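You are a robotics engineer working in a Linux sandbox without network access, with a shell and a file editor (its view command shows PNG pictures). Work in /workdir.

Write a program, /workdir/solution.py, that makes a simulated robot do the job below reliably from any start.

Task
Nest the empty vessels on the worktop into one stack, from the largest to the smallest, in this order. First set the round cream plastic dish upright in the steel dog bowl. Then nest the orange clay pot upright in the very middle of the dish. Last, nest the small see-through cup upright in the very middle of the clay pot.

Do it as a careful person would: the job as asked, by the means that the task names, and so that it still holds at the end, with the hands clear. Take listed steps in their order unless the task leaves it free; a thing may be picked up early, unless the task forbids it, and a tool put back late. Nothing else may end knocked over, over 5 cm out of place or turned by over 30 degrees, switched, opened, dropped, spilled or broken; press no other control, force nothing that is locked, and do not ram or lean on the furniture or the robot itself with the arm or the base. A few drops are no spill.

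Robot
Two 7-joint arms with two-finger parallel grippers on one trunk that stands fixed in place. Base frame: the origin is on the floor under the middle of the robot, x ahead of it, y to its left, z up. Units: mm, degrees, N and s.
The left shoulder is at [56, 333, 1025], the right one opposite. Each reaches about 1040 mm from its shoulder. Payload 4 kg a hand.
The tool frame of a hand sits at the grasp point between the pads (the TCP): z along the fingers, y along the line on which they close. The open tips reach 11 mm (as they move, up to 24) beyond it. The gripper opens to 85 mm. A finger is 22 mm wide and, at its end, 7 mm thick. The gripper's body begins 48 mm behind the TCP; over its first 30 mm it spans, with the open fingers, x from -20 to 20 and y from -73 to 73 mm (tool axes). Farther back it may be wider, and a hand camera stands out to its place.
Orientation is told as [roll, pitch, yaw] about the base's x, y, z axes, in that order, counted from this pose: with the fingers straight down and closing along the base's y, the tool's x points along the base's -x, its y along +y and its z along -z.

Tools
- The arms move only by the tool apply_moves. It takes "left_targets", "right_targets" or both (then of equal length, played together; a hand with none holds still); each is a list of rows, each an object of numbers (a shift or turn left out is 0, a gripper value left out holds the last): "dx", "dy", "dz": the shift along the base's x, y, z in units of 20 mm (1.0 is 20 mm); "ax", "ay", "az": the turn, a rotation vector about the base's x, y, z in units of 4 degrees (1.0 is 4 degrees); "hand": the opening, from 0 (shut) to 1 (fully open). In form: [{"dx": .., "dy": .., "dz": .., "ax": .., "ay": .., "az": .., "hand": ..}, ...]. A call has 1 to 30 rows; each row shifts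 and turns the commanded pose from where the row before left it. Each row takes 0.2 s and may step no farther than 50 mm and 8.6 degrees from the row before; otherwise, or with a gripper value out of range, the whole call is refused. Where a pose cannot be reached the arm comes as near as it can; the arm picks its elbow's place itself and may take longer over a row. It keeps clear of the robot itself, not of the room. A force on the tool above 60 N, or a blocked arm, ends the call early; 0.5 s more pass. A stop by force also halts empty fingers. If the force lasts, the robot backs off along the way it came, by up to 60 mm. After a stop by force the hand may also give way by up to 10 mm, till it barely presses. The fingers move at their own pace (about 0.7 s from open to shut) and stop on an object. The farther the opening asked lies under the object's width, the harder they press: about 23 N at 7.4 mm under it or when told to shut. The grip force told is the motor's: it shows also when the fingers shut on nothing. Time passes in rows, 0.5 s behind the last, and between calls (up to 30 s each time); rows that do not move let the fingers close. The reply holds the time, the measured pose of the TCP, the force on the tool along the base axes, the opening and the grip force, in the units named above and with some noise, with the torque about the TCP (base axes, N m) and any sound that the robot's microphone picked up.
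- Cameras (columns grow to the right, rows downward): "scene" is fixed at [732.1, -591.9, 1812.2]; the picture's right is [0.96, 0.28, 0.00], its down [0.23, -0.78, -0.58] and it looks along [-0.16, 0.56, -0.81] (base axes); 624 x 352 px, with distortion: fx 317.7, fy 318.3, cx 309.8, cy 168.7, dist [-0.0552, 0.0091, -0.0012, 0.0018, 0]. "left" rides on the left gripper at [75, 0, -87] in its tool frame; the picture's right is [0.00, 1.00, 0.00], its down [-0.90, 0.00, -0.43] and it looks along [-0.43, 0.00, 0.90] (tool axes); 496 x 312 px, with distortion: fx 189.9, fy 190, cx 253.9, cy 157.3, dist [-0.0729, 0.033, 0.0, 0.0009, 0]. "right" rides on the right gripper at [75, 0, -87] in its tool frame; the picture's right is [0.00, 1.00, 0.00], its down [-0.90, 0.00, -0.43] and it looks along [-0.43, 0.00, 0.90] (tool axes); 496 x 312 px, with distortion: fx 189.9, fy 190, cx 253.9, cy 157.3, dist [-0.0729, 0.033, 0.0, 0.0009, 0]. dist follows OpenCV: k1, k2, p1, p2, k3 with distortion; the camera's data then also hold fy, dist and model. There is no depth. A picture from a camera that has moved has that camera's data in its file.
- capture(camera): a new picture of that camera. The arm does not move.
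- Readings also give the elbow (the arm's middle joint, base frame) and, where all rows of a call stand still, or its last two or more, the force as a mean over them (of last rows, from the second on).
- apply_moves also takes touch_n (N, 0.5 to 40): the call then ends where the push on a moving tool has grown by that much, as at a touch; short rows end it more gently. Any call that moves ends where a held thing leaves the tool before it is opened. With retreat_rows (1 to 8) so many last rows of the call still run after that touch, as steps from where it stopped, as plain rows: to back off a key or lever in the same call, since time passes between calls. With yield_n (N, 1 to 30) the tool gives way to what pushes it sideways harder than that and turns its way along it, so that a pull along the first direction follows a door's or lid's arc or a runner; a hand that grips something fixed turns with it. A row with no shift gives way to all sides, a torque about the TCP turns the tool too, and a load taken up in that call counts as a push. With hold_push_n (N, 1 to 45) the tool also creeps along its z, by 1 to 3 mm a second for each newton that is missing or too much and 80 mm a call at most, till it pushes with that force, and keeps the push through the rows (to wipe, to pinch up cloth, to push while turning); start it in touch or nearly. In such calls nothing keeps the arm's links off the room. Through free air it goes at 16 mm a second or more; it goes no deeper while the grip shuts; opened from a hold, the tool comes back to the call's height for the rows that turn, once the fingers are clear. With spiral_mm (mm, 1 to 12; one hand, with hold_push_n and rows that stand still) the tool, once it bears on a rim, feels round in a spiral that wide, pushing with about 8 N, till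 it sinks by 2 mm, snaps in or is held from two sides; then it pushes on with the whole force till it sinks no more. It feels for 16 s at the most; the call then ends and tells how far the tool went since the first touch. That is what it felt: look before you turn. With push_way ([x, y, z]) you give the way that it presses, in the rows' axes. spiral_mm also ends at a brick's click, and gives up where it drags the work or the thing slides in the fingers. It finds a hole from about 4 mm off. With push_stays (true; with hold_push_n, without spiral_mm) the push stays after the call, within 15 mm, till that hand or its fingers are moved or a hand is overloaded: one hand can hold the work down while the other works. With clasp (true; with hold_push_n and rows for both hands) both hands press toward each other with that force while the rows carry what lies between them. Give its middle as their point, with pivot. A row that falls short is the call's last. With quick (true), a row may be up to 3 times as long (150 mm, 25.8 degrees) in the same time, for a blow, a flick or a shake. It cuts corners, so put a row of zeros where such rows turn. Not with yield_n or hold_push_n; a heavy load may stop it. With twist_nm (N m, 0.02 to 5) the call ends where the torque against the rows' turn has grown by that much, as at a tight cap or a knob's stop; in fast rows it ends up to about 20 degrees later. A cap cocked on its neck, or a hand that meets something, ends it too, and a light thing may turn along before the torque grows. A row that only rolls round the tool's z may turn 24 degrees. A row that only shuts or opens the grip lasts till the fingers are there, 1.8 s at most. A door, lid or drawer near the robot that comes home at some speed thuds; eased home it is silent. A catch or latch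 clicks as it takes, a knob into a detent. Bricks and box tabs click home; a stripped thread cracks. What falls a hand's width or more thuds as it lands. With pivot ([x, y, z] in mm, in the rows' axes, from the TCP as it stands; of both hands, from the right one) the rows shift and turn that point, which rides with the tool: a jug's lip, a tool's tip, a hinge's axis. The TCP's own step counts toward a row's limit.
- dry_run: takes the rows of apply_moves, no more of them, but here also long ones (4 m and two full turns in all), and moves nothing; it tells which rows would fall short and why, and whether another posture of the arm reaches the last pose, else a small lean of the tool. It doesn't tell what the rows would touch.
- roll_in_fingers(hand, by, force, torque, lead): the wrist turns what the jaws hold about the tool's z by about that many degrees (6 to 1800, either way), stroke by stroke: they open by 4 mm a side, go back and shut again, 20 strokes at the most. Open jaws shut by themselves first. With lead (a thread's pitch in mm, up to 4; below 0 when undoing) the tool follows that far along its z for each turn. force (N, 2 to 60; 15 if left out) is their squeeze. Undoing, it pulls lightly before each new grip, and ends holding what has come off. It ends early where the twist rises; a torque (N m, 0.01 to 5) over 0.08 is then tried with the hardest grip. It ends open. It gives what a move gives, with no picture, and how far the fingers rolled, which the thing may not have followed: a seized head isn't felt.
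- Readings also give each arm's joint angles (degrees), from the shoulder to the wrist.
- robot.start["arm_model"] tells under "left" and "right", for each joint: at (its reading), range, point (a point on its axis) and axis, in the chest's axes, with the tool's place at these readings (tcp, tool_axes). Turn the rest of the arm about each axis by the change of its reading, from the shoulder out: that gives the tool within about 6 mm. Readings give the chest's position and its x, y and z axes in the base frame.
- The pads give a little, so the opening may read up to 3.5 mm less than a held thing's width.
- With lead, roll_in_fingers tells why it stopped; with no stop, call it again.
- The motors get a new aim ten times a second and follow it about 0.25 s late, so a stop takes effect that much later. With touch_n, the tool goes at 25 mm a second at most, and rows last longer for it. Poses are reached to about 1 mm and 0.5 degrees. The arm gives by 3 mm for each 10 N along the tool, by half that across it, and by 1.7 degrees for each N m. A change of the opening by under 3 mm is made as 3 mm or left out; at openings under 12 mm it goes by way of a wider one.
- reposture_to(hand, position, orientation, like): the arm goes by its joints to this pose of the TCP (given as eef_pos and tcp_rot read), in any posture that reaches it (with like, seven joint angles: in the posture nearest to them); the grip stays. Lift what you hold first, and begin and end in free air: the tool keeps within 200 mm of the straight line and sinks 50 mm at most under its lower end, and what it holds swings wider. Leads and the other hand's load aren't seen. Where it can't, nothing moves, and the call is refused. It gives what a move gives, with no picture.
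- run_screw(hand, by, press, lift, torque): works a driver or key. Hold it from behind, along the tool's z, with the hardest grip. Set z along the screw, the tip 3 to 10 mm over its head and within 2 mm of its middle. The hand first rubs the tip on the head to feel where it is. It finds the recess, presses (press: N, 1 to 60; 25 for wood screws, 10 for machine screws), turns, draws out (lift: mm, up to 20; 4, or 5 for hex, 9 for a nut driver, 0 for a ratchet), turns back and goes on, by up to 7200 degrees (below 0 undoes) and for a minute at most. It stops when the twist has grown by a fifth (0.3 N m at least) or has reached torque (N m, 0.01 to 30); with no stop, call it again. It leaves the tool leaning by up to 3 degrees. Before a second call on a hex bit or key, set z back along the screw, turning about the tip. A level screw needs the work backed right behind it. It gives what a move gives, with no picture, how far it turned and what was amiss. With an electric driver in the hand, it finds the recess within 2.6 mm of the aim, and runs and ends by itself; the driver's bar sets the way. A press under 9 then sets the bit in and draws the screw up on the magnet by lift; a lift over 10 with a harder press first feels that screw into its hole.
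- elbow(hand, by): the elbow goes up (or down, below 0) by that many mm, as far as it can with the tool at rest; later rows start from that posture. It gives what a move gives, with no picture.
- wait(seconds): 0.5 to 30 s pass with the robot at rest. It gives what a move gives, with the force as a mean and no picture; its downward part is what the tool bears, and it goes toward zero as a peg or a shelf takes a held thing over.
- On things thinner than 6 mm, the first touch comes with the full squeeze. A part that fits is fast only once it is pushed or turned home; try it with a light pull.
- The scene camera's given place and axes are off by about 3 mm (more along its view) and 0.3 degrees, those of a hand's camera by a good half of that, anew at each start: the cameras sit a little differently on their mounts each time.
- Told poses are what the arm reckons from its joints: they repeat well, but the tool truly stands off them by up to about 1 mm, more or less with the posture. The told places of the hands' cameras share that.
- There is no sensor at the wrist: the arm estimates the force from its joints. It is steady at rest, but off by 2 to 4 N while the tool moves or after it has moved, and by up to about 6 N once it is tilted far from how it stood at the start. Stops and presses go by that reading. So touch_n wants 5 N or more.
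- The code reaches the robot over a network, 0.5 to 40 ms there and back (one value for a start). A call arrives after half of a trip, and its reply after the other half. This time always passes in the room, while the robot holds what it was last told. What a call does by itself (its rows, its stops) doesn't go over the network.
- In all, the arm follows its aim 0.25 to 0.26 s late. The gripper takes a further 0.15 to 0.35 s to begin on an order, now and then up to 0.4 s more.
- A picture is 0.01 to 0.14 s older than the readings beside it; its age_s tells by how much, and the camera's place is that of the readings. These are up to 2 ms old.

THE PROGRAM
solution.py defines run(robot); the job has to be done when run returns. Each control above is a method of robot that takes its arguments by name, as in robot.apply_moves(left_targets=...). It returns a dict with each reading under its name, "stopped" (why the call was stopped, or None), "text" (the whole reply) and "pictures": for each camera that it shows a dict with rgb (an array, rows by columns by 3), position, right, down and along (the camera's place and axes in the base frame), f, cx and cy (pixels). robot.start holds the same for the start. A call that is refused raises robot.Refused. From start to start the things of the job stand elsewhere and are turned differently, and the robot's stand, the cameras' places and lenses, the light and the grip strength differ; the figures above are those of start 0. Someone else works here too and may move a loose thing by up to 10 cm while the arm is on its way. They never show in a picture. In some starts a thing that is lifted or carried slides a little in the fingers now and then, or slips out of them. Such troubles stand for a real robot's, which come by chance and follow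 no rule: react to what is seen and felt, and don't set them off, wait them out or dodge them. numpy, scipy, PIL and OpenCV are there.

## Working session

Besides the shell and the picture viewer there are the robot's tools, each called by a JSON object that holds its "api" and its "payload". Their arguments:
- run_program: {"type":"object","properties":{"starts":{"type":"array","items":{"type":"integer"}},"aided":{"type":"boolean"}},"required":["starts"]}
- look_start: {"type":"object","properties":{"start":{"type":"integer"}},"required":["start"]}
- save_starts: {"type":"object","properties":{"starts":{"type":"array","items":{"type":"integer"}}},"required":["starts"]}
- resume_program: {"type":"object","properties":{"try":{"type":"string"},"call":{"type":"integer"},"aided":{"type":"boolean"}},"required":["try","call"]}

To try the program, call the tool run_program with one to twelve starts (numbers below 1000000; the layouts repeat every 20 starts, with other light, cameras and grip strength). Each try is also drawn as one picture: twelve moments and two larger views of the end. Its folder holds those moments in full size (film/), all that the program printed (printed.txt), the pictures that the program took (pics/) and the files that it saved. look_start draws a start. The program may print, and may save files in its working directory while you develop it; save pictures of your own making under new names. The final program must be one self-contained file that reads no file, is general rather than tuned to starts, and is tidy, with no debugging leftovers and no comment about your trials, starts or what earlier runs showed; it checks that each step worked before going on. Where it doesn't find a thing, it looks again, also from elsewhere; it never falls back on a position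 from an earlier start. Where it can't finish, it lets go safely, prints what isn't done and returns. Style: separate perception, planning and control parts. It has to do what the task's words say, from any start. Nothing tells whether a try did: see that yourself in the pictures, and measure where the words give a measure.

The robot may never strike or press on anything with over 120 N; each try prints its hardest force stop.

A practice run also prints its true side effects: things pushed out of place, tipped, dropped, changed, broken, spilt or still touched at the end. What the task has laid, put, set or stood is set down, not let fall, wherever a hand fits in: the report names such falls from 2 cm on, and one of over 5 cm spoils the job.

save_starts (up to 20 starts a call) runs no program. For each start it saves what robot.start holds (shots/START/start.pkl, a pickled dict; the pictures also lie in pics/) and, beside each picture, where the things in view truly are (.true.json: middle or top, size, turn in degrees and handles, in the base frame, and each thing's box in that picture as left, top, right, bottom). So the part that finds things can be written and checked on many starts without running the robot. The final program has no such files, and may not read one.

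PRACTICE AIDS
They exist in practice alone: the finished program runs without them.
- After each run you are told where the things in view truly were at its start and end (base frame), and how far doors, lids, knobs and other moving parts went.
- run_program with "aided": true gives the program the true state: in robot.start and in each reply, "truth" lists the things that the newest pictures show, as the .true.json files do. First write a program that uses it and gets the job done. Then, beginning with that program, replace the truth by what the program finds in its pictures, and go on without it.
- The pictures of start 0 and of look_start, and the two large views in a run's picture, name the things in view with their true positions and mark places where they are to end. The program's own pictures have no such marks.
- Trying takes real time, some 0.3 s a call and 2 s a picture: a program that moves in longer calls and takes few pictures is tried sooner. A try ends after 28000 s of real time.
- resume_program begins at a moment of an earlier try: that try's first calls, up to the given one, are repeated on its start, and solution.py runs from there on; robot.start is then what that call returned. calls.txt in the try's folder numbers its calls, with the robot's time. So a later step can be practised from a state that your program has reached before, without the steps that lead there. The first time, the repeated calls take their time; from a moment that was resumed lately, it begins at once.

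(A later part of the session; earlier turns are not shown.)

View /workdir/pics/z.png

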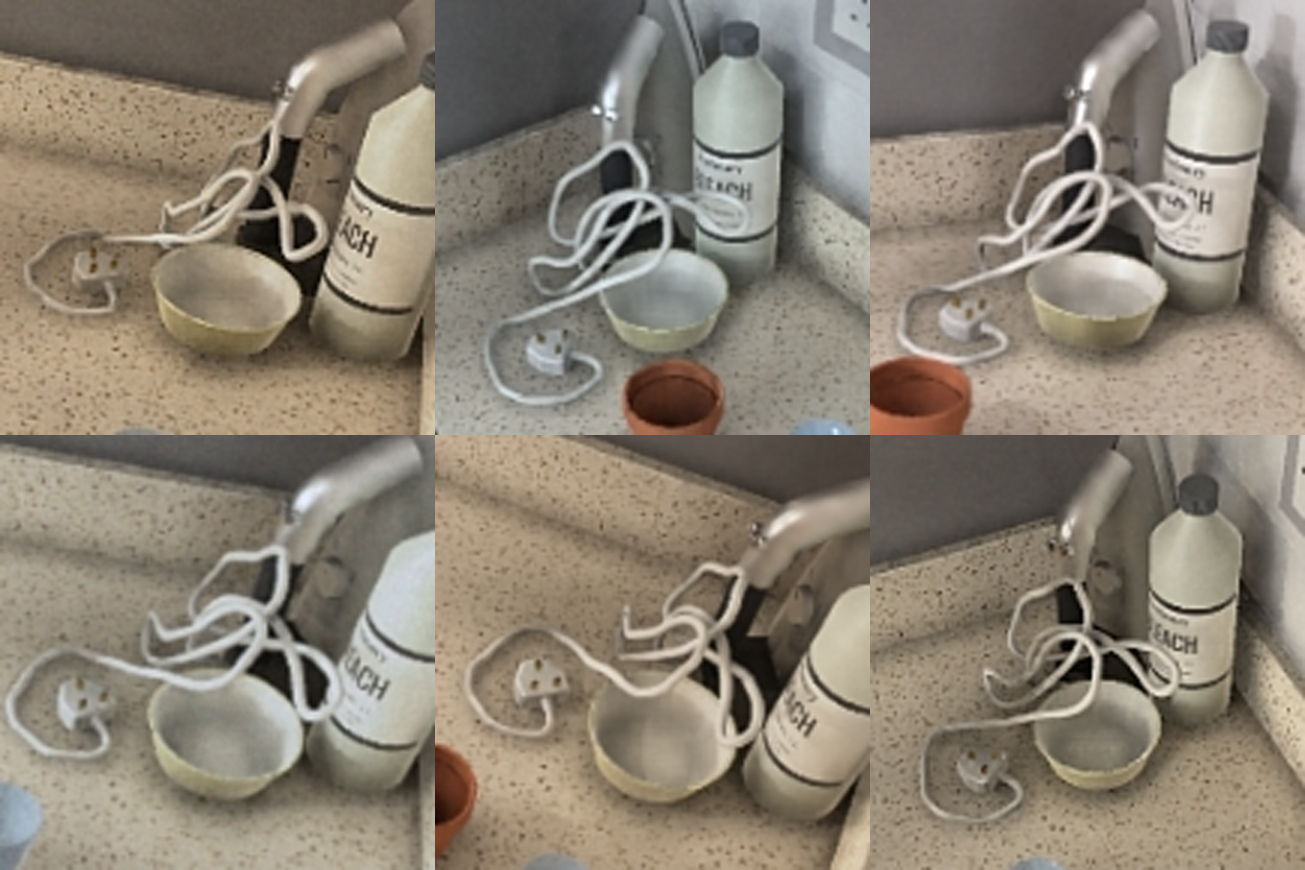

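```bash
mkdir -p /workdir/dev; cd /workdir; cat > dev/base.py <<'E'
import numpy as np, cv2, pickle
from scipy.spatial.transform import Rotation as Rot
R_DOWN = np.diag([-1.0, 1.0, -1.0])
def unit(v):
    v=np.asarray(v,float); return v/np.linalg.norm(v)
def pose_of(r, hand):
    return np.array(r[hand+'_eef_pos'],float), Rot.from_euler('xyz', r[hand+'_tcp_rot'], degrees=True).as_matrix()@R_DOWN
def rpy(R): return Rot.from_matrix(R@R_DOWN.T).as_euler('xyz',degrees=True)
def from_rpy(a): return Rot.from_euler('xyz', a, degrees=True).as_matrix()@R_DOWN
def cam_look(campos, target, xhint):
    """tool pose with the camera at campos looking at target; xhint ~ tool x"""
    a=unit(np.array(target,float)-campos)
    up=np.array(xhint,float); up=unit(up-a*(up@a))
    # tool: along=(-.43,0,.9) up=(.9,0,.43)
    s,c=0.4305,0.9026
    x=-s*a+c*up; z=c*a+s*up; y=np.cross(z,x)
    R=np.column_stack([x,y,z])
    return np.array(campos)-R@np.array([75,0,-87.]),R
class Bot:
    def __init__(s,robot):
        s.r=robot; s.last=robot.start; s.n=0; s.log=[]
    def pose(s,h): return pose_of(s.last,h)
    def rows(s,h,way,step=35,turn=7,hand=None):
        p,R=s.pose(h); rows=[]
        for q,Q in way:
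            q=np.array(q,float); Q=R if Q is None else Q
            rv=Rot.from_matrix(Q@R.T).as_rotvec(degrees=True)
            n=int(max(1,np.ceil(np.linalg.norm(q-p)/step),np.ceil(np.linalg.norm(rv)/turn)))
            d=(q-p)/n/20; a=rv/n/4
            for i in range(n):
                row=dict(dx=d[0],dy=d[1],dz=d[2],ax=a[0],ay=a[1],az=a[2])
                row={k:float(v) for k,v in row.items()}
                if hand is not None: row['hand']=float(hand)
                rows.append(row)
            p,R=q,Q
        return rows
    def go(s,h,way,step=35,turn=7,hand=None,**kw):
        rows=s.rows(h,way,step,turn,hand)
        for i in range(0,len(rows),30):
            s.last=s.r.apply_moves(**{h+'_targets':rows[i:i+30]},**kw)
            if s.last['stopped']: break
        s.show(h,way[-1])
        return s.last
    def grip(s,h,mm,n=1):
        s.last=s.r.apply_moves(**{h+'_targets':[{'hand':mm/85}]*n}); s.show(h)
    def show(s,h,goal=None):
        r=s.last; p,R=s.pose(h)
        e=''
        if goal is not None:
            e='err %s'%np.round(p-goal[0],1)
            if goal[1] is not None: e+=' %.1fdeg'%np.linalg.norm(Rot.from_matrix(goal[1]@R.T).as_rotvec(degrees=True))
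        print('t%.1f'%r['time'],h,r[h+'_eef_pos'],r[h+'_tcp_rot'],e,'F',r[h+'_force'],'T',r[h+'_wrist_torque'],'w',r[h+'_width'],'g',r[h+'_grip_force'],'stop',r['stopped'])
    def truth(s,r=None):
        t=(r or s.last).get('truth')
        if t is None: return {}
        if isinstance(t,dict): t=t.get('things',t)
        return {x['name']:x for x in t}
    def snap(s,c,tag=''):
        r=s.r.capture(camera=c)
        s.last=r
        pickle.dump(dict(r),open('snap_%02d_%s_%s.pkl'%(s.n,c,tag),'wb')); s.n+=1
        return r
E
cat > dev/e1.py <<'E'
def run(robot):
    b=Bot(robot)
    print(type(robot.start['truth']), str(robot.start['truth'])[:300])
    T=b.truth()
    dish=np.array(T['soaking dish']['centre']); pot=np.array(T['clay pot']['centre']); cup=np.array(T['dosing cup']['centre']); bowl=np.array(T['dog bowl']['centre'])
    r=b.go('right',[([361,-330,1200],R_DOWN)])
    print(r['text']); print(list(r.keys()), list(r['pictures'].keys()))
    h='left'
    print(robot.dry_run(left_targets=b.rows(h,[([900,200,1100],R_DOWN)],step=200)))
    for tag,o,off in [('pot',pot,[-40,0,220]),('pot',pot,[-140,0,140]),('cup',cup,[-40,0,210]),('cup',cup,[-130,30,150]),('dish',dish,[-170,-130,200]),('dish',dish,[-110,-90,270]),('dish',dish,[-220,-60,170])]:
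        d=unit([off[0],off[1],0])
        p,R=cam_look(o+off,o+[0,0,10]+(-d*25),d+[0,0,1])
        b.go(h,[(p,R)])
        r=b.snap(h,tag)
    print(r['text'])
    b.snap('scene')
    b.go(h,[([450,200,1200],R_DOWN)])
    h='right'
    for tag,o,off in [('bowl',bowl,[-60,0,250]),('bowl',bowl,[-200,0,170])]:
        d=unit([off[0],off[1],0])
        p,R=cam_look(o+off,o+[0,0,10]+(-d*45),d+[0,0,1])
        b.go(h,[(p,R)],hand=0 if off[0]<-100 else 1)
        r=b.snap(h,tag)
E
cat dev/base.py dev/e1.py > solution.py
```

```text
(no output)
```

{"api": "run_program", "payload": {"starts": [0], "aided": true}}

```text
start 0: the program crashed; ended at 5 s after 4 calls; force stops 0; side effects: none; picture: runs/002_start0/film.png
truly, at the start (base frame, mm): soaking dish middle [795.0, 275.0, 934.0], turned -90.0 degrees; dog bowl middle [654.0, -279.0, 937.0], turned 101.0 degrees; clay pot middle [501.0, 206.0, 950.0], turned 62.0 degrees; dosing cup middle [619.0, 22.0, 939.0], turned -47.0 degrees; iron plug middle [674.0, 301.0, 925.0], turned -140.0 degrees; washer programme dial middle [405.0, -106.0, 809.0], turned to 0.0 degrees (shut 0.0, open 315.0); soap drawer middle [482.0, 257.0, 790.0], slid to 0.0 (shut 0.0, open 190.0); washer temperature key middle [403.0, 126.0, 790.0], slid to -0.0 (shut 0.0, open 2.0); washer start key middle [404.0, -196.0, 796.0], slid to -0.0 (shut 0.0, open 2.0); washer spin key middle [403.0, 91.0, 790.0], slid to -0.0 (shut 0.0, open 2.0); iron cord middle [757.0, 326.0, 991.0]; washer delay key middle [403.0, 0.0, 790.0], slid to -0.0 (shut 0.0, open 2.0); washer extra rinse key middle [403.0, 48.0, 790.0], slid to -0.0 (shut 0.0, open 2.0)
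truly, at the end (base frame, mm): soaking dish middle [795.0, 275.0, 934.0], turned -90.0 degrees; dog bowl middle [654.0, -279.0, 937.0], turned 101.0 degrees; clay pot middle [501.0, 206.0, 950.0], turned 62.0 degrees; dosing cup middle [619.0, 22.0, 939.0], turned -47.0 degrees; iron plug middle [674.0, 301.0, 925.0], turned -140.0 degrees; iron cord middle [757.0, 326.0, 991.0]; soap drawer middle [482.0, 257.0, 790.0], slid to 0.0 (shut 0.0, open 190.0); washer temperature key middle [403.0, 126.0, 790.0], slid to -0.0 (shut 0.0, open 2.0); washer spin key middle [403.0, 91.0, 790.0], slid to -0.0 (shut 0.0, open 2.0); washer extra rinse key middle [403.0, 48.0, 790.0], slid to -0.0 (shut 0.0, open 2.0); washer delay key middle [403.0, 0.0, 790.0], slid to -0.0 (shut 0.0, open 2.0); black iron heat dial middle [859.0, 402.0, 1030.0], turned to 0.0 degrees (shut 0.0, open 240.0); bleach bottle middle [918.0, 312.0, 1047.0], turned -66.0 degrees; black iron middle [862.0, 404.0, 1060.0], turned -146.0 degrees; bleach cap middle [918.0, 312.0, 1178.0], turned -66.0 degrees; washer programme dial middle [405.0, -106.0, 809.0], turned to 0.0 degrees (shut 0.0, open 315.0)
truly, parts that move: washer programme dial turns from 0 (shut) to 315 (open) degrees: 0 at the start, 0 to 0 on the way, 0 at the end; soap drawer slides from 0 (shut) to 190 (open) mm: 0 at the start, 0 to 0 on the way, 0 at the end; washer temperature key slides from 0 (shut) to 2 (open) mm: -0 at the start, -0 to -0 on the way, -0 at the end; washer start key slides from 0 (shut) to 2 (open) mm: -0 at the start, -0 to -0 on the way, -0 at the end; washer spin key slides from 0 (shut) to 2 (open) mm: -0 at the start, -0 to -0 on the way, -0 at the end; washer delay key slides from 0 (shut) to 2 (open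) mm: -0 at the start, -0 to -0 on the way, -0 at the end; washer extra rinse key slides from 0 (shut) to 2 (open) mm: -0 at the start, -0 to -0 on the way, -0 at the end; black iron heat dial turns from 0 (shut) to 240 (open) degrees: 0 at the start, 0 to 0 on the way, 0 at the end
centre': [501.0, 206.0, 950.0], 'size': [90.0, 90.0, 81.0], 'yaw': 62.0, 'tilt': 0, 'foot_top_z': [910.0, 991.0]}, {'name': 'dosing cup', 'centre': [619.0, 22.0, 939.0], 'size': [66.0, 66.0, 58.0], 'yaw': -47.0, 'tilt': 0, 'foot_top_z': [910.0, 968.0]}, {'name': 'iron plug', 'centre': [674.0, 301.0, 925.0], 'size': [48.0, 44.0, 30.0], 'yaw': -140.0, 'tilt': 180, 'foot_top_z': [910.0, 940.0]}, {'name': 'soap drawer', 'centre': [482.0, 257.0, 790.0], 'handles': [[391.0, 256.0, 769.0]], 'moves': 'slides', 'axis': [-1.0, 0.0, 0.0], 'now': 0.0, 'shut_open': [0.0, 190.0]}, {'name': 'washer temperature key', 'centre': [403.0, 126.0, 790.0], 'handles': [[401.0, 126.0, 790.0]], 'moves': 'slides', 'axis': [0.98, 0.0, -0.22], 'now': -0.0, 'shut_open': [0.0, 2.0]}, {'name': 'washer spin key', 'centre': [403.0, 91.0, 790.0], 'handles': [[401.0, 91.0, 790.0]], 'moves': 'slides', 'axis': [0.98, 0.0, -0.22], 'now': -0.0, 'shut_open': [0.0, 2.0]}, {'name': 'iron cord', 'centre': [757.0, 326.0, 991.0], 'corners': [[859.0, 221.0, 1057.0], [765.0, 429.0, 986.0], [621.0, 335.0, 914.0], [650.0, 241.0, 914.0]], 'top_z': 1089.0}, {'name': 'washer start key', 'centre': [404.0, -196.0, 796.0], 'handles': [[402.0, -196.0, 796.0]], 'moves': 'slides', 'axis': [0.98, 0.0, -0.22], 'now': -0.0, 'shut_open': [0.0, 2.0]}, {'name': 'washer extra rinse key', 'centre': [403.0, 48.0, 790.0], 'handles': [[401.0, 48.0, 790.0]], 'moves': 'slides', 'axis': [0.98, 0.0, -0.22], 'now': -0.0, 'shut_open': [0.0, 2.0]}], 'pictures': {}}
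t5.1 left [522.3, 205.8, 1072.5] [0.0, 8.4, 0.0] err [-0.4 -0.2 -0.6] 0.1deg F [-0.4, -0.1, 1.7] T [0.03, -0.05, 0.11] w 85.2 g 0.0 stop None
Traceback (most recent call last):
  File "solution.py", line 75, in run
    b.go(h,[(p,R)])
    ~~~~^^^^^^^^^^^
  File "solution.py", line 38, in go
    rows=s.rows(h,way,step,turn,hand)
  File "solution.py", line 24, in rows
    p,R=s.pose(h); rows=[]
        ~~~~~~^^^
  File "solution.py", line 22, in pose
    def pose(s,h): return pose_of(s.last,h)
                          ~~~~~~~^^^^^^^^^^
  File "solution.py", line 7, in pose_of
    return np.array(r[hand+'_eef_pos'],float), Rot.from_euler('xyz', r[hand+'_tcp_rot'], degrees=True).as_matrix()@R_DOWN
                    ~^^^^^^^^^^^^^^^^^
KeyError: 'left_eef_pos'
```

```bash
cd /workdir; ls -R runs/002_start0 | head -40; cut -c1-900 runs/002_start0/printed.txt | head -40; cat runs/002_start0/calls.txt | cut -c1-300; python3 -c "
import pickle,glob
for f in glob.glob('runs/002_start0/**/snap*',recursive=True):
    d=pickle.load(open(f,'rb'));print(f,d.keys(),d['text'],{k:v for k,v in d['pictures']['left'].items() if k!='rgb'})"
```

```text
runs/002_start0:
calls.txt
film
film.png
pics
printed.txt
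snap_00_left_pot.pkl
solution.py

runs/002_start0/film:
00_0s.png
01_0s.png
02_0s.png
03_5s.png
04_5s.png
05_5s.png
06_5s.png
07_5s.png
08_5s.png
09_5s.png
10_5s.png
11_5s.png

runs/002_start0/pics:
000_left.json
000_left.png
000_right.json
000_right.png
000_scene.json
000_scene.png
005_left.json
005_left.png
<class 'list'> [{'name': 'soaking dish', 'centre': [795.0, 275.0, 934.0], 'size': [132.0, 126.0, 49.0], 'yaw': -90.0, 'tilt': 0, 'foot_top_z': [910.0, 959.0]}, {'name': 'dog bowl', 'centre': [654.0, -279.0, 937.0], 'size': [200.0, 190.0, 55.0], 'yaw': 101.0, 'tilt': 0, 'foot_top_z': [910.0, 965.0]}, {'name': 'clay
t3.3 right [361.1, -329.5, 1200.5] [0.0, 0.0, -0.1] err [0.1 0.5 0.5] 0.1deg F [-0.2, 0.7, -0.1] T [-0.05, -0.14, 0.18] w 85.2 g 0.0 stop None
time: 3.3
left_eef_pos: [381.1, 257.1, 1181.8]
left_tcp_rot: [0.1, 0.0, -0.1]
left_force: [0.7, 0.0, -0.1]
left_wrist_torque: [0.13, 0.14, -0.06]
left_width: 85.2
left_grip_force: 0.0
left_joint angles: [-50.8, 19.0, -90.2, 77.5, 19.6, 101.9, 144.9]
left_elbow: [134.0, 439.1, 1425.0]
right_eef_pos: [361.1, -329.5, 1200.5]
right_tcp_rot: [0.0, 0.0, -0.1]
right_force: [-0.2, 0.7, -0.1]
right_wrist_torque: [-0.05, -0.14, 0.18]
right_width: 85.2
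right_grip_force: 0.0
right_joint angles: [66.0, -4.9, 60.5, 80.5, 4.4, 101.9, 175.2]
right_elbow: [54.9, -361.9, 1443.9]
right joints allow a turn about the tool's z of: [350.0, -40.0]
chest position: [0.2, 0.2, 1024.8]
chest axes: [[1.0, 0.0, 0.0], [0.0, 1.0, 0.0], [0.0, 0.0, 1.0]]
['stopped', 'text', 'time', 'left_eef_pos', 'left_tcp_rot', 'left_force', 'left_wrist_torque', 'left_width', 'left_grip_force', 'left_joint angles', 'left_elbow', 'right_eef_pos', 'right_tcp_rot', 'right_force', 'right_wrist_torque', 'right_width', 'right_grip_force', 'right_joint angles', 'right_elbow', "right joints allow a turn about the tool's z of", 'chest position', 'chest axes', 'truth', 'pictures'] []
{'stopped': None, 'text': 'left hand would fall short: row 2, 3 (row 2: joint 6 at its end (1 is at the shoulder); short by 85.0 mm and 0.0 degrees; no clear posture reaches the last pose from here)', 'left hand would fall short': 'row 2, 3 (row 2: joint 6 at its end (1 is at the shoulder); short by 85.0 mm and 0.0 degrees; no clear posture reaches the last pose from here)', 'truth': [{'name': 'soaking dish', 'centre': [795.0, 275.0, 934.0], 'size': [132.0, 126.0, 49.0], 'yaw': -90.0, 'tilt': 0, 'foot_top_z': [910.0, 959.0]}, {'name': 'dog bowl', 'centre': [654.0, -279.0, 937.0], 'size': [200.0, 190.0, 55.0], 'yaw': 101.0, 'tilt': 0, 'foot_top_z': [910.0, 965.0]}, {'name': 'clay pot', 'centre': [501.0, 206.0, 950.0], 'size': [90.0, 90.0, 81.0], 'yaw': 62.0, 'tilt': 0, 'foot_top_z': [910.0, 991.0]}, {'name': 'dosing cup', 'centre': [619.0, 22.0, 939.0], 'size': [66.0, 66.0, 58.0], 'yaw': 
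t5.1 left [522.3, 205.8, 1072.5] [0.0, 8.4, 0.0] err [-0.4 -0.2 -0.6] 0.1deg F [-0.4, -0.1, 1.7] T [0.03, -0.05, 0.11] w 85.2 g 0.0 stop None
Traceback (most recent call last):
  File "solution.py", line 75, in run
    b.go(h,[(p,R)])
    ~~~~^^^^^^^^^^^
  File "solution.py", line 38, in go
    rows=s.rows(h,way,step,turn,hand)
  File "solution.py", line 24, in rows
    p,R=s.pose(h); rows=[]
        ~~~~~~^^^
  File "solution.py", line 22, in pose
    def pose(s,h): return pose_of(s.last,h)
1 3.3 s apply_moves
2 3.3 s dry_run
3 5.1 s apply_moves
4 5.1 s capture
runs/002_start0/snap_00_left_pot.pkl dict_keys(['stopped', 'text', 'taken', 'truth', 'pictures']) taken {'position': array([ 461.5,  206. , 1169. ]), 'right': array([ 3.e-04,  1.e+00, -7.e-04]), 'down': array([ 9.556e-01, -1.000e-04,  2.946e-01]), 'along': array([ 2.946e-01, -7.000e-04, -9.556e-01]), 'f': 189.9, 'cx': 253.9, 'cy': 157.3, 'fy': 190.0, 'dist': array([-0.0729,  0.033 ,  0.    ,  0.0009,  0.    ]), 'model': 'radial', 'age_s': 0.018}
```

```bash
cd /workdir; sed -i 's/^        s.last=r$/        s.shot=r/' dev/base.py; sed -i "/print(type(robot.start/d; /dry_run/d; /print(r\['text'\])/d" dev/e1.py; cat dev/base.py dev/e1.py > solution.py
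```

```text
(no output)
```

{"api": "run_program", "payload": {"starts": [0], "aided": true}}

```text
start 0: the program ran to its end; ended at 35 s after 21 calls; force stops 0; side effects: none; picture: runs/003_start0/film.png
truly, at the start (base frame, mm): soaking dish middle [795.0, 275.0, 934.0], turned -90.0 degrees; dog bowl middle [654.0, -279.0, 937.0], turned 101.0 degrees; clay pot middle [501.0, 206.0, 950.0], turned 62.0 degrees; dosing cup middle [619.0, 22.0, 939.0], turned -47.0 degrees; iron plug middle [674.0, 301.0, 925.0], turned -140.0 degrees; washer programme dial middle [405.0, -106.0, 809.0], turned to 0.0 degrees (shut 0.0, open 315.0); soap drawer middle [482.0, 257.0, 790.0], slid to 0.0 (shut 0.0, open 190.0); washer temperature key middle [403.0, 126.0, 790.0], slid to -0.0 (shut 0.0, open 2.0); washer start key middle [404.0, -196.0, 796.0], slid to -0.0 (shut 0.0, open 2.0); washer spin key middle [403.0, 91.0, 790.0], slid to -0.0 (shut 0.0, open 2.0); iron cord middle [757.0, 326.0, 991.0]; washer delay key middle [403.0, 0.0, 790.0], slid to -0.0 (shut 0.0, open 2.0); washer extra rinse key middle [403.0, 48.0, 790.0], slid to -0.0 (shut 0.0, open 2.0)
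truly, at the end (base frame, mm): soaking dish middle [795.0, 275.0, 934.0], turned -90.0 degrees; dog bowl middle [654.0, -279.0, 937.0], turned 101.0 degrees; clay pot middle [536.0, 168.0, 950.0], turned 113.0 degrees; dosing cup middle [619.0, 22.0, 939.0], turned -47.0 degrees; iron plug middle [674.0, 301.0, 925.0], turned -140.0 degrees; iron cord middle [757.0, 326.0, 991.0]
truly, parts that move: washer programme dial turns from 0 (shut) to 315 (open) degrees: 0 at the start, 0 to 0 on the way, 0 at the end; soap drawer slides from 0 (shut) to 190 (open) mm: 0 at the start, 0 to 0 on the way, 0 at the end; washer temperature key slides from 0 (shut) to 2 (open) mm: -0 at the start, -0 to -0 on the way, -0 at the end; washer start key slides from 0 (shut) to 2 (open) mm: -0 at the start, -0 to -0 on the way, -0 at the end; washer spin key slides from 0 (shut) to 2 (open) mm: -0 at the start, -0 to -0 on the way, -0 at the end; washer delay key slides from 0 (shut) to 2 (open) mm: -0 at the start, -0 to -0 on the way, -0 at the end; washer extra rinse key slides from 0 (shut) to 2 (open) mm: -0 at the start, -0 to -0 on the way, -0 at the end; black iron heat dial turns from 0 (shut) to 240 (open) degrees: 0 at the start, 0 to 0 on the way, 0 at the end
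t3.2 right [360.5, -329.7, 1200.1] [0.0, 0.0, -0.1] err [-0.5  0.3  0.1] 0.1deg F [-0.4, 0.5, -0.1] T [-0.03, -0.21, 0.18] w 85.2 g 0.0 stop None
t5.0 left [522.0, 205.3, 1072.6] [0.1, 8.5, -0.1] err [-0.7 -0.7 -0.5] 0.3deg F [-0.3, 0.3, 1.7] T [0.04, 0.09, 0.11] w 85.2 g 0.0 stop None
t10.4 left [441.4, 205.8, 1007.2] [41.1, 70.2, -120.9] err [12.1 -0.2  9.5] 23.4deg F [5.6, 2.5, -0.1] T [0.77, -0.27, -0.82] w 85.2 g 0.1 stop None
t11.9 left [445.7, 202.1, 1008.5] [44.5, 68.4, -114.9] err [-196.3  180.1  -44.5] 153.1deg F [4.1, 2.2, 0.0] T [0.45, -0.13, -0.9] w 85.2 g 0.1 stop None
t14.3 left [549.9, 37.5, 992.7] [0.2, 74.0, 167.6] err [-0.5 -0.3 -0.3] 0.4deg F [3.5, 2.0, -3.0] T [0.24, -0.67, -1.0] w 85.2 g 0.1 stop None
t16.9 left [679.5, 185.7, 1041.7] [1.6, 76.9, -141.2] err [ 0.5 -0.6  0.3] 0.4deg F [2.8, 2.6, -0.3] T [0.6, -0.46, -0.57] w 85.2 g 0.0 stop None
t19.1 left [699.3, 199.8, 1064.7] [-54.3, 52.2, 129.7] err [-51.8 -39.3 -62.4] 130.2deg F [3.9, 2.1, -1.2] T [0.43, -0.32, -0.9] w 85.2 g 0.0 stop None
t20.9 left [651.3, 238.2, 1028.3] [0.8, 82.0, -164.1] err [1.5 2.8 9.1] 1.2deg F [10.6, 4.5, 16.7] T [0.65, 0.93, -0.86] w 85.2 g 0.0 stop None
t27.0 left [446.2, 197.7, 1190.9] [-0.4, 1.1, -0.1] err [-3.8 -2.3 -9.1] 1.2deg F [0.4, 0.8, 0.1] T [0.05, 0.17, -0.21] w 85.2 g 0.1 stop None
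t30.4 right [665.6, -278.8, 1096.6] [0.3, 1.9, -0.1] err [-0.5  0.2 -1. ] 0.3deg F [-1.5, 0.4, 1.2] T [-0.16, -0.15, 0.14] w 85.2 g 0.0 stop None
t35.4 right [559.5, -279.2, 1037.7] [60.1, 63.2, -92.2] err [29.3 -0.2 16.6] 37.6deg F [3.1, -1.7, 3.4] T [-0.14, 0.48, 0.19] w 0.0 g 12.9 stop None
```

```bash
cd /workdir; sed -i 's/d+\[0,0,1\]/d-[0,0,1]/' dev/e1.py; cat dev/base.py dev/e1.py > solution.py
```

```text
(no output)
```

{"api": "run_program", "payload": {"starts": [0], "aided": true}}

```text
start 0: the program ran to its end; ended at 27 s after 21 calls; force stops 0; side effects: none; picture: runs/004_start0/film.png
truly, at the start (base frame, mm): soaking dish middle [795.0, 275.0, 934.0], turned -90.0 degrees; dog bowl middle [654.0, -279.0, 937.0], turned 101.0 degrees; clay pot middle [501.0, 206.0, 950.0], turned 62.0 degrees; dosing cup middle [619.0, 22.0, 939.0], turned -47.0 degrees; iron plug middle [674.0, 301.0, 925.0], turned -140.0 degrees; washer programme dial middle [405.0, -106.0, 809.0], turned to 0.0 degrees (shut 0.0, open 315.0); soap drawer middle [482.0, 257.0, 790.0], slid to 0.0 (shut 0.0, open 190.0); washer temperature key middle [403.0, 126.0, 790.0], slid to -0.0 (shut 0.0, open 2.0); washer start key middle [404.0, -196.0, 796.0], slid to -0.0 (shut 0.0, open 2.0); washer spin key middle [403.0, 91.0, 790.0], slid to -0.0 (shut 0.0, open 2.0); iron cord middle [757.0, 326.0, 991.0]; washer delay key middle [403.0, 0.0, 790.0], slid to -0.0 (shut 0.0, open 2.0); washer extra rinse key middle [403.0, 48.0, 790.0], slid to -0.0 (shut 0.0, open 2.0)
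truly, at the end (base frame, mm): soaking dish middle [795.0, 275.0, 934.0], turned -90.0 degrees; dog bowl middle [654.0, -279.0, 937.0], turned 101.0 degrees; clay pot middle [501.0, 206.0, 950.0], turned 62.0 degrees; dosing cup middle [619.0, 22.0, 939.0], turned -47.0 degrees; iron plug middle [674.0, 301.0, 925.0], turned -140.0 degrees; iron cord middle [757.0, 326.0, 991.0]
truly, parts that move: washer programme dial turns from 0 (shut) to 315 (open) degrees: 0 at the start, 0 to 0 on the way, 0 at the end; soap drawer slides from 0 (shut) to 190 (open) mm: 0 at the start, 0 to 0 on the way, 0 at the end; washer temperature key slides from 0 (shut) to 2 (open) mm: -0 at the start, -0 to -0 on the way, -0 at the end; washer start key slides from 0 (shut) to 2 (open) mm: -0 at the start, -0 to -0 on the way, -0 at the end; washer spin key slides from 0 (shut) to 2 (open) mm: -0 at the start, -0 to -0 on the way, -0 at the end; washer delay key slides from 0 (shut) to 2 (open) mm: -0 at the start, -0 to -0 on the way, -0 at the end; washer extra rinse key slides from 0 (shut) to 2 (open) mm: -0 at the start, -0 to -0 on the way, -0 at the end; black iron heat dial turns from 0 (shut) to 240 (open) degrees: 0 at the start, 0 to 0 on the way, 0 at the end
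t3.3 right [360.9, -329.6, 1200.6] [0.0, 0.0, -0.1] err [-0.1  0.4  0.6] 0.1deg F [-0.2, 1.2, -0.2] T [-0.19, -0.14, 0.1] w 85.2 g 0.0 stop None
t5.8 left [522.1, 206.3, 1074.3] [0.0, 8.2, 0.1] err [-0.6  0.3  1.2] 0.1deg F [0.3, -0.5, 1.0] T [0.16, 0.07, -0.01] w 85.2 g 0.0 stop None
t8.2 left [467.1, 205.8, 1043.7] [0.3, -26.1, -0.1] err [ 0.3 -0.2 -1.5] 0.3deg F [1.9, 0.3, 1.4] T [0.18, 0.12, -0.21] w 85.2 g 0.1 stop None
t11.1 left [623.8, 41.3, 1053.0] [-0.4, 3.8, 0.1] err [-18.2  19.3   0. ] 3.7deg F [0.1, -0.2, 1.3] T [0.15, 0.08, 0.06] w 85.2 g 0.1 stop None
t13.1 left [589.4, 28.8, 1038.4] [0.5, -23.2, -13.3] err [-0.  -0.   0.1] 0.5deg F [3.0, 0.9, -0.5] T [-0.02, 0.21, -0.43] w 85.2 g 0.1 stop None
t15.3 left [708.7, 208.0, 1088.7] [-0.6, -25.6, 37.7] err [-0.2 -1.1 -0. ] 0.7deg F [1.3, 0.5, -0.2] T [0.19, -0.07, -0.22] w 85.2 g 0.0 stop None
t16.6 left [732.5, 225.9, 1109.8] [-0.2, -15.4, 38.3] err [-18.6 -13.2 -17.3] 8.2deg F [-0.3, -0.6, 1.1] T [0.23, -0.08, -0.23] w 85.2 g 0.0 stop None
t18.8 left [680.9, 243.6, 1070.9] [0.5, -32.5, 15.1] err [-0.1 -0.3  0.6] 0.5deg F [2.7, 0.6, 0.3] T [0.42, 0.32, -0.38] w 85.2 g 0.0 stop None
t21.0 left [449.3, 201.2, 1198.8] [-0.4, -0.1, 0.3] err [-0.7  1.2 -1.2] 0.5deg F [1.6, 0.2, 0.6] T [0.31, 0.18, -0.01] w 85.2 g 0.1 stop None
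t25.0 right [666.0, -280.1, 1098.8] [0.2, 1.7, -0.1] err [-0.1 -1.1  1.2] 0.3deg F [-1.8, -0.3, -0.6] T [0.02, -0.23, 0.02] w 85.2 g 0.0 stop None
t27.1 right [563.3, -278.5, 1070.8] [-0.2, -31.4, 0.3] err [-0.   0.5 -0.9] 0.3deg F [2.5, -0.1, 3.2] T [0.2, 0.49, -0.26] w 0.0 g 18.6 stop None
```

```bash
cd /workdir; cat > dev/mont.py <<'E'
import cv2,numpy as np,sys
def mont(ims,out,cols=2,scale=1):
    ims=[cv2.imread(i) if isinstance(i,str) else i for i in ims]
    ims=[cv2.resize(i,None,fx=scale,fy=scale,interpolation=cv2.INTER_CUBIC if scale>1 else cv2.INTER_AREA) for i in ims]
    H=max(i.shape[0] for i in ims);W=max(i.shape[1] for i in ims)
    ims=[cv2.copyMakeBorder(i,0,H-i.shape[0],0,W-i.shape[1],0) for i in ims]
    while len(ims)%cols: ims.append(ims[0]*0)
    cv2.imwrite(out,np.vstack([np.hstack(ims[i:i+cols]) for i in range(0,len(ims),cols)]))
if __name__=='__main__':
    mont(sys.argv[4:],sys.argv[1],int(sys.argv[2]),float(sys.argv[3]))
E
ls runs/004_start0/pics/*.png; python3 dev/mont.py pics/a.png 3 1 $(ls runs/004_start0/pics/*.png | grep -v 000_ | grep -v scene)
```

```text
runs/004_start0/pics/000_left.png
runs/004_start0/pics/000_right.png
runs/004_start0/pics/000_scene.png
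runs/004_start0/pics/004_left.png
runs/004_start0/pics/006_left.png
runs/004_start0/pics/009_left.png
runs/004_start0/pics/011_left.png
runs/004_start0/pics/013_left.png
runs/004_start0/pics/016_left.png
runs/004_start0/pics/018_left.png
runs/004_start0/pics/019_scene.png
runs/004_start0/pics/023_right.png
runs/004_start0/pics/025_right.png
```

View /workdir/pics/a.png

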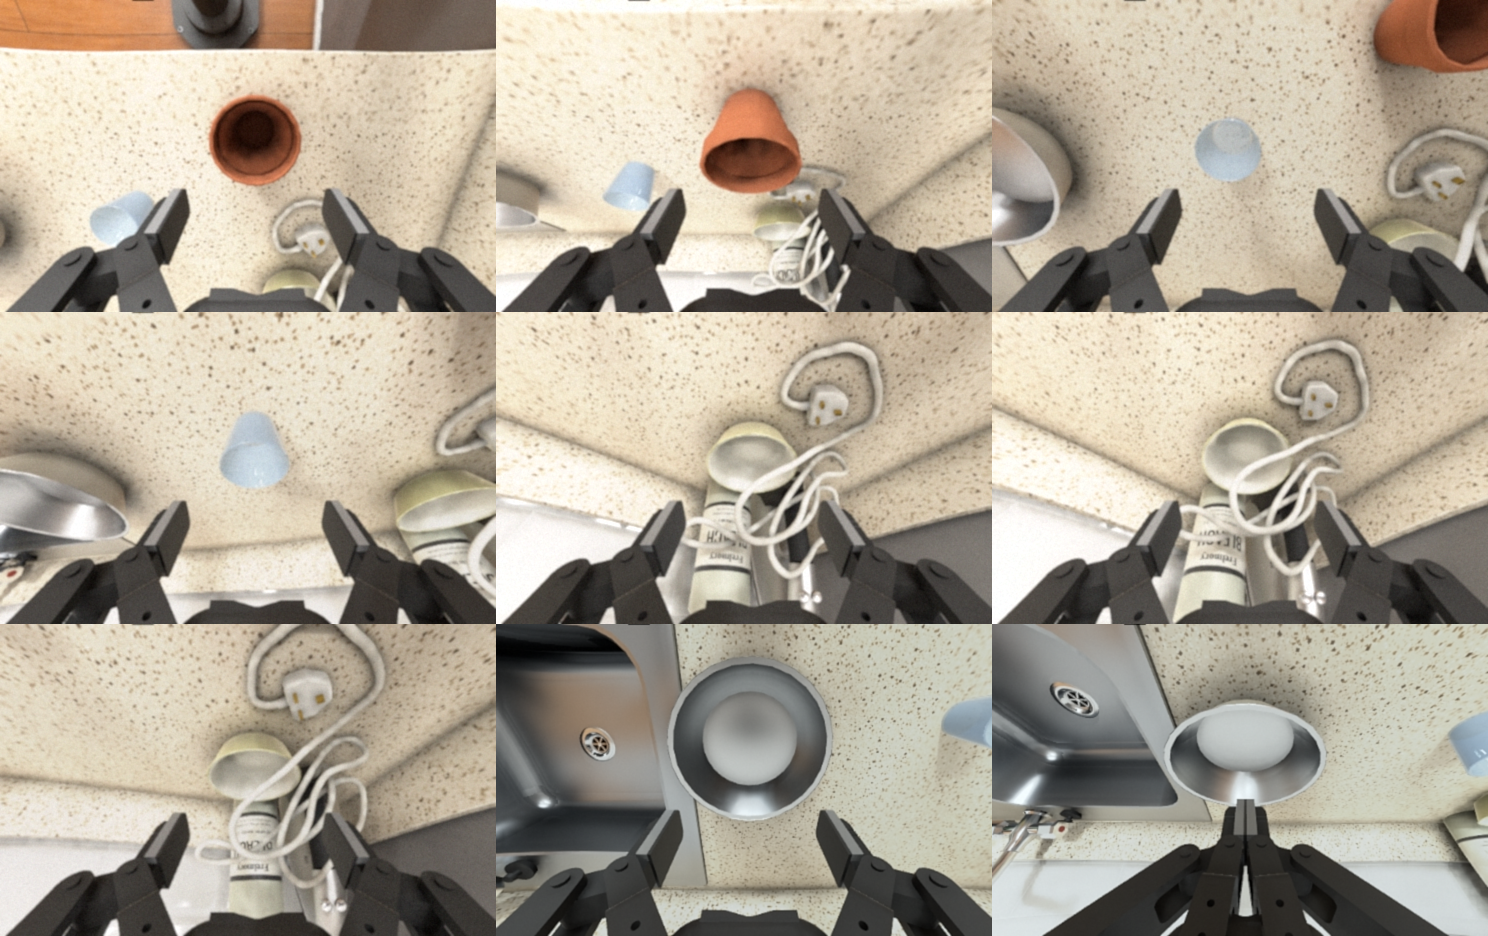

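```bash
cd /workdir; cat > dev/camu.py <<'E'
import numpy as np, cv2, json, pickle
class Cam:
    def __init__(s,p):
        s.pos=np.array(p['position'],float); s.R=np.array([p['right'],p['down'],p['along']],float)
        s.K=np.array([[p['f'],0,p['cx']],[0,p.get('fy',p['f']),p['cy']],[0,0,1.]]); s.dist=np.array(p.get('dist',[0]*5),float)
        s.rgb=p.get('rgb')
    def proj(s,P):
        P=np.asarray(P,float); q=(P-s.pos)@s.R.T
        x=q[...,0]/q[...,2]; y=q[...,1]/q[...,2]; k1,k2,p1,p2,k3=s.dist
        r2=x*x+y*y; d=1+k1*r2+k2*r2**2+k3*r2**3
        xd=x*d+2*p1*x*y+p2*(r2+2*x*x); yd=y*d+p1*(r2+2*y*y)+2*p2*x*y
        return np.stack([xd*s.K[0,0]+s.K[0,2],yd*s.K[1,1]+s.K[1,2]],-1)
    def ray(s,uv):
        uv=np.asarray(uv,float); n=cv2.undistortPoints(uv.reshape(-1,1,2),s.K,s.dist).reshape(-1,2)
        d=np.column_stack([n,np.ones(len(n))])@s.R
        return (d/np.linalg.norm(d,axis=1,keepdims=True)).reshape(uv.shape[:-1]+(3,))
    def onz(s,uv,z):
        d=s.ray(uv); return s.pos+d*((z-s.pos[2])/d[...,2:3])
def load(base):
    p=json.load(open(base+'.json')); p['rgb']=cv2.imread(base+'.png')[...,::-1].copy(); return Cam(p)
def circ(c,r,z,n=120):
    t=np.linspace(0,2*np.pi,n); return np.column_stack([c[0]+r*np.cos(t),c[1]+r*np.sin(t),np.full(n,z)])
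def zoom(cam,centre,half,k,curves=(),flip=False):
    u,v=np.round(cam.proj(centre)).astype(int)
    im=cv2.copyMakeBorder(cam.rgb[...,::-1],200,200,200,200,0)[v+200-half:v+200+half,u+200-half:u+200+half]
    im=cv2.resize(im,None,fx=k,fy=k,interpolation=cv2.INTER_CUBIC)
    for C in curves:
        for p in (cam.proj(C)-[u-half,v-half]+0.5)*k-0.5:
            cv2.circle(im,(int(round(p[0])),int(round(p[1]))),1,(0,255,0),-1)
    return im[::-1,::-1].copy() if flip else im
E
cat > dev/m1.py <<'E'
from camu import *; from mont import mont
d='../runs/004_start0/pics/'
pot=[501,206];cup=[619,22];dish=[795,275];bowl=[654,-279]
ims=[]
for n in ['004','006']:
    ims.append(zoom(load(d+n+'_left'),pot+[960],62,4,[circ(pot,45,991,40),circ(pot,30,910,40)],1))
ims.append(zoom(load(d+'013_left'),dish+[940],62,4,[circ(dish,66,959,40),circ(dish,48,910,40)],1))
for n in ['009','011']:
    ims.append(zoom(load(d+n+'_left'),cup+[945],49,5,[circ(cup,33,968,40),circ(cup,23,910,40)],1))
ims.append(zoom(load(d+'016_left'),dish+[940],62,4,[circ(dish,66,959,40),circ(dish,48,910,40)],1))
mont(ims,'../pics/a.png',3)
E
cd dev; python3 m1.py
```

```text
(no output)
```

View /workdir/pics/a.png

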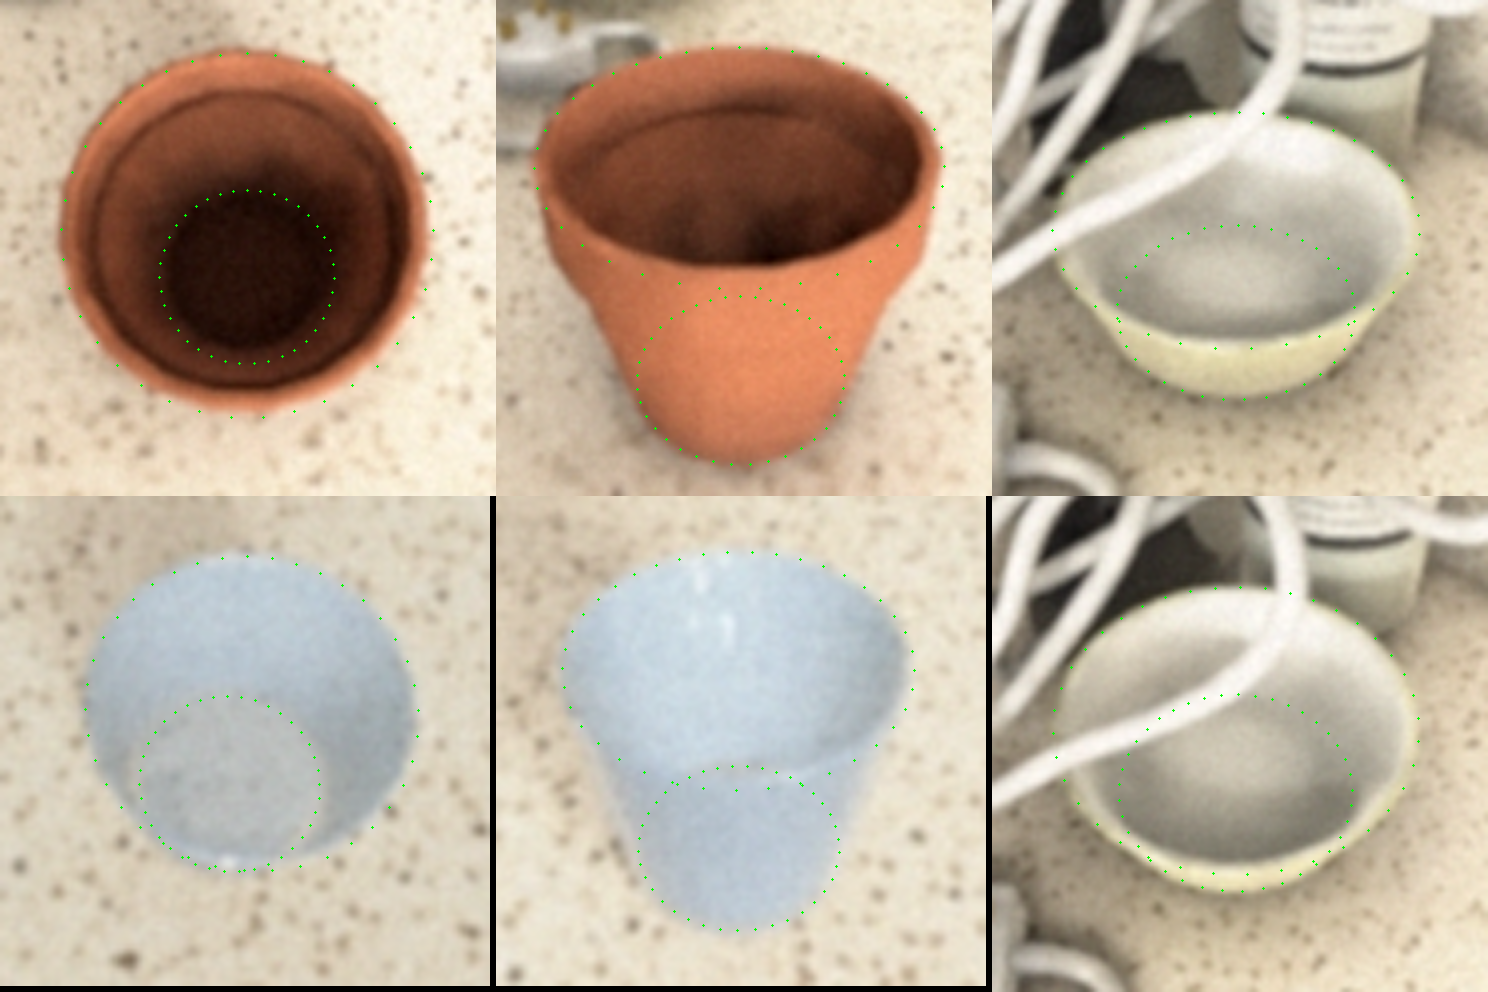

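```bash
cd /workdir; cat >> dev/base.py <<'E'
def lean_pose(az,tilt,roll=0):
    """fingers lean so that they point along azimuth az, tilt from straight down; roll about own axis"""
    return Rot.from_euler('z',az,degrees=True).as_matrix()@Rot.from_euler('y',-tilt,degrees=True).as_matrix()@Rot.from_euler('z',roll,degrees=True).as_matrix()@R_DOWN
def ext(w): return 24.3-(57.15-np.sqrt(57.15**2-(w/2-5)**2))
def tshow(b,name,r):
    t=b.truth(r).get(name)
    print('   truth',name,t and (t['centre'],t['tilt'],t['yaw'],t['foot_top_z']))
E
cat > dev/e2.py <<'E'
def run(robot):
    b=Bot(robot)
    T=b.truth()
    pot=np.array(T['clay pot']['centre']); cup=np.array(T['dosing cup']['centre'])
    p,R=cam_look(cup+[-60,190,110],cup+[0,0,20],[-.3,1,-1])
    b.go('left',[(p+[0,0,120],R)]); b.go('left',[(p+[0,0,45],R)])
    h='right'
    R=lean_pose(30,15)
    tip=np.array([cup[0],cup[1],968-25.])
    g=tip-R[:,2]*ext(37)
    b.go(h,[(g-R[:,2]*100,R)],hand=20/85)
    b.snap(h,'pre')
    b.go(h,[(g,R)],touch_n=8)
    b.snap(h,'in'); b.snap('left','in')
    for w in [30,34,38,42,46,50]:
        b.grip(h,w,2)
    tshow(b,'dosing cup',b.snap('left','grip'))
    b.go(h,[(g+[0,0,40],R)],step=10)
    tshow(b,'dosing cup',b.snap('left','up')); b.snap(h,'up')
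    b.go(h,[(g+[-60,0,40],R),(g+[0,0,40],R)],step=30)
    b.grip(h,85,2)
    tshow(b,'dosing cup',b.snap('left','up85')); 
    b.go(h,[(g+[0,0,-5],R)],touch_n=5)
    b.grip(h,20,2)
    b.go(h,[(g-R[:,2]*100,R)])
    tshow(b,'dosing cup',b.snap(h,'down'))
    # pot
    p,R=cam_look(pot+[150,120,150],pot+[0,0,40],[1,1,-1])
    b.go('left',[([450,330,1250],R_DOWN)])
    R=lean_pose(50,20)
    tip=np.array([pot[0],pot[1],991-30.])
    g=tip-R[:,2]*ext(53)
    b.go(h,[(g-R[:,2]*100,R)],hand=30/85)
    b.snap(h,'pre')
    b.go(h,[(g,R)],touch_n=8)
    for w in [46,50,54,58,62,66]:
        b.grip(h,w,2)
    tshow(b,'clay pot',b.snap(h,'grip'))
    b.go(h,[(g+[0,0,30],R)],step=10)
    tshow(b,'clay pot',b.snap(h,'up')); b.snap('scene')
    b.go(h,[(g+[0,-60,30],R),(g+[0,0,30],R)],step=30)
    b.grip(h,85,2)
    tshow(b,'clay pot',b.snap(h,'up85')); 
    b.go(h,[(g+[0,0,-5],R)],touch_n=5)
    b.grip(h,30,2)
    b.go(h,[(g-R[:,2]*100,R)])
    tshow(b,'clay pot',b.snap(h,'down'))
E
cat dev/base.py dev/e2.py > solution.py
```

```text
(no output)
```

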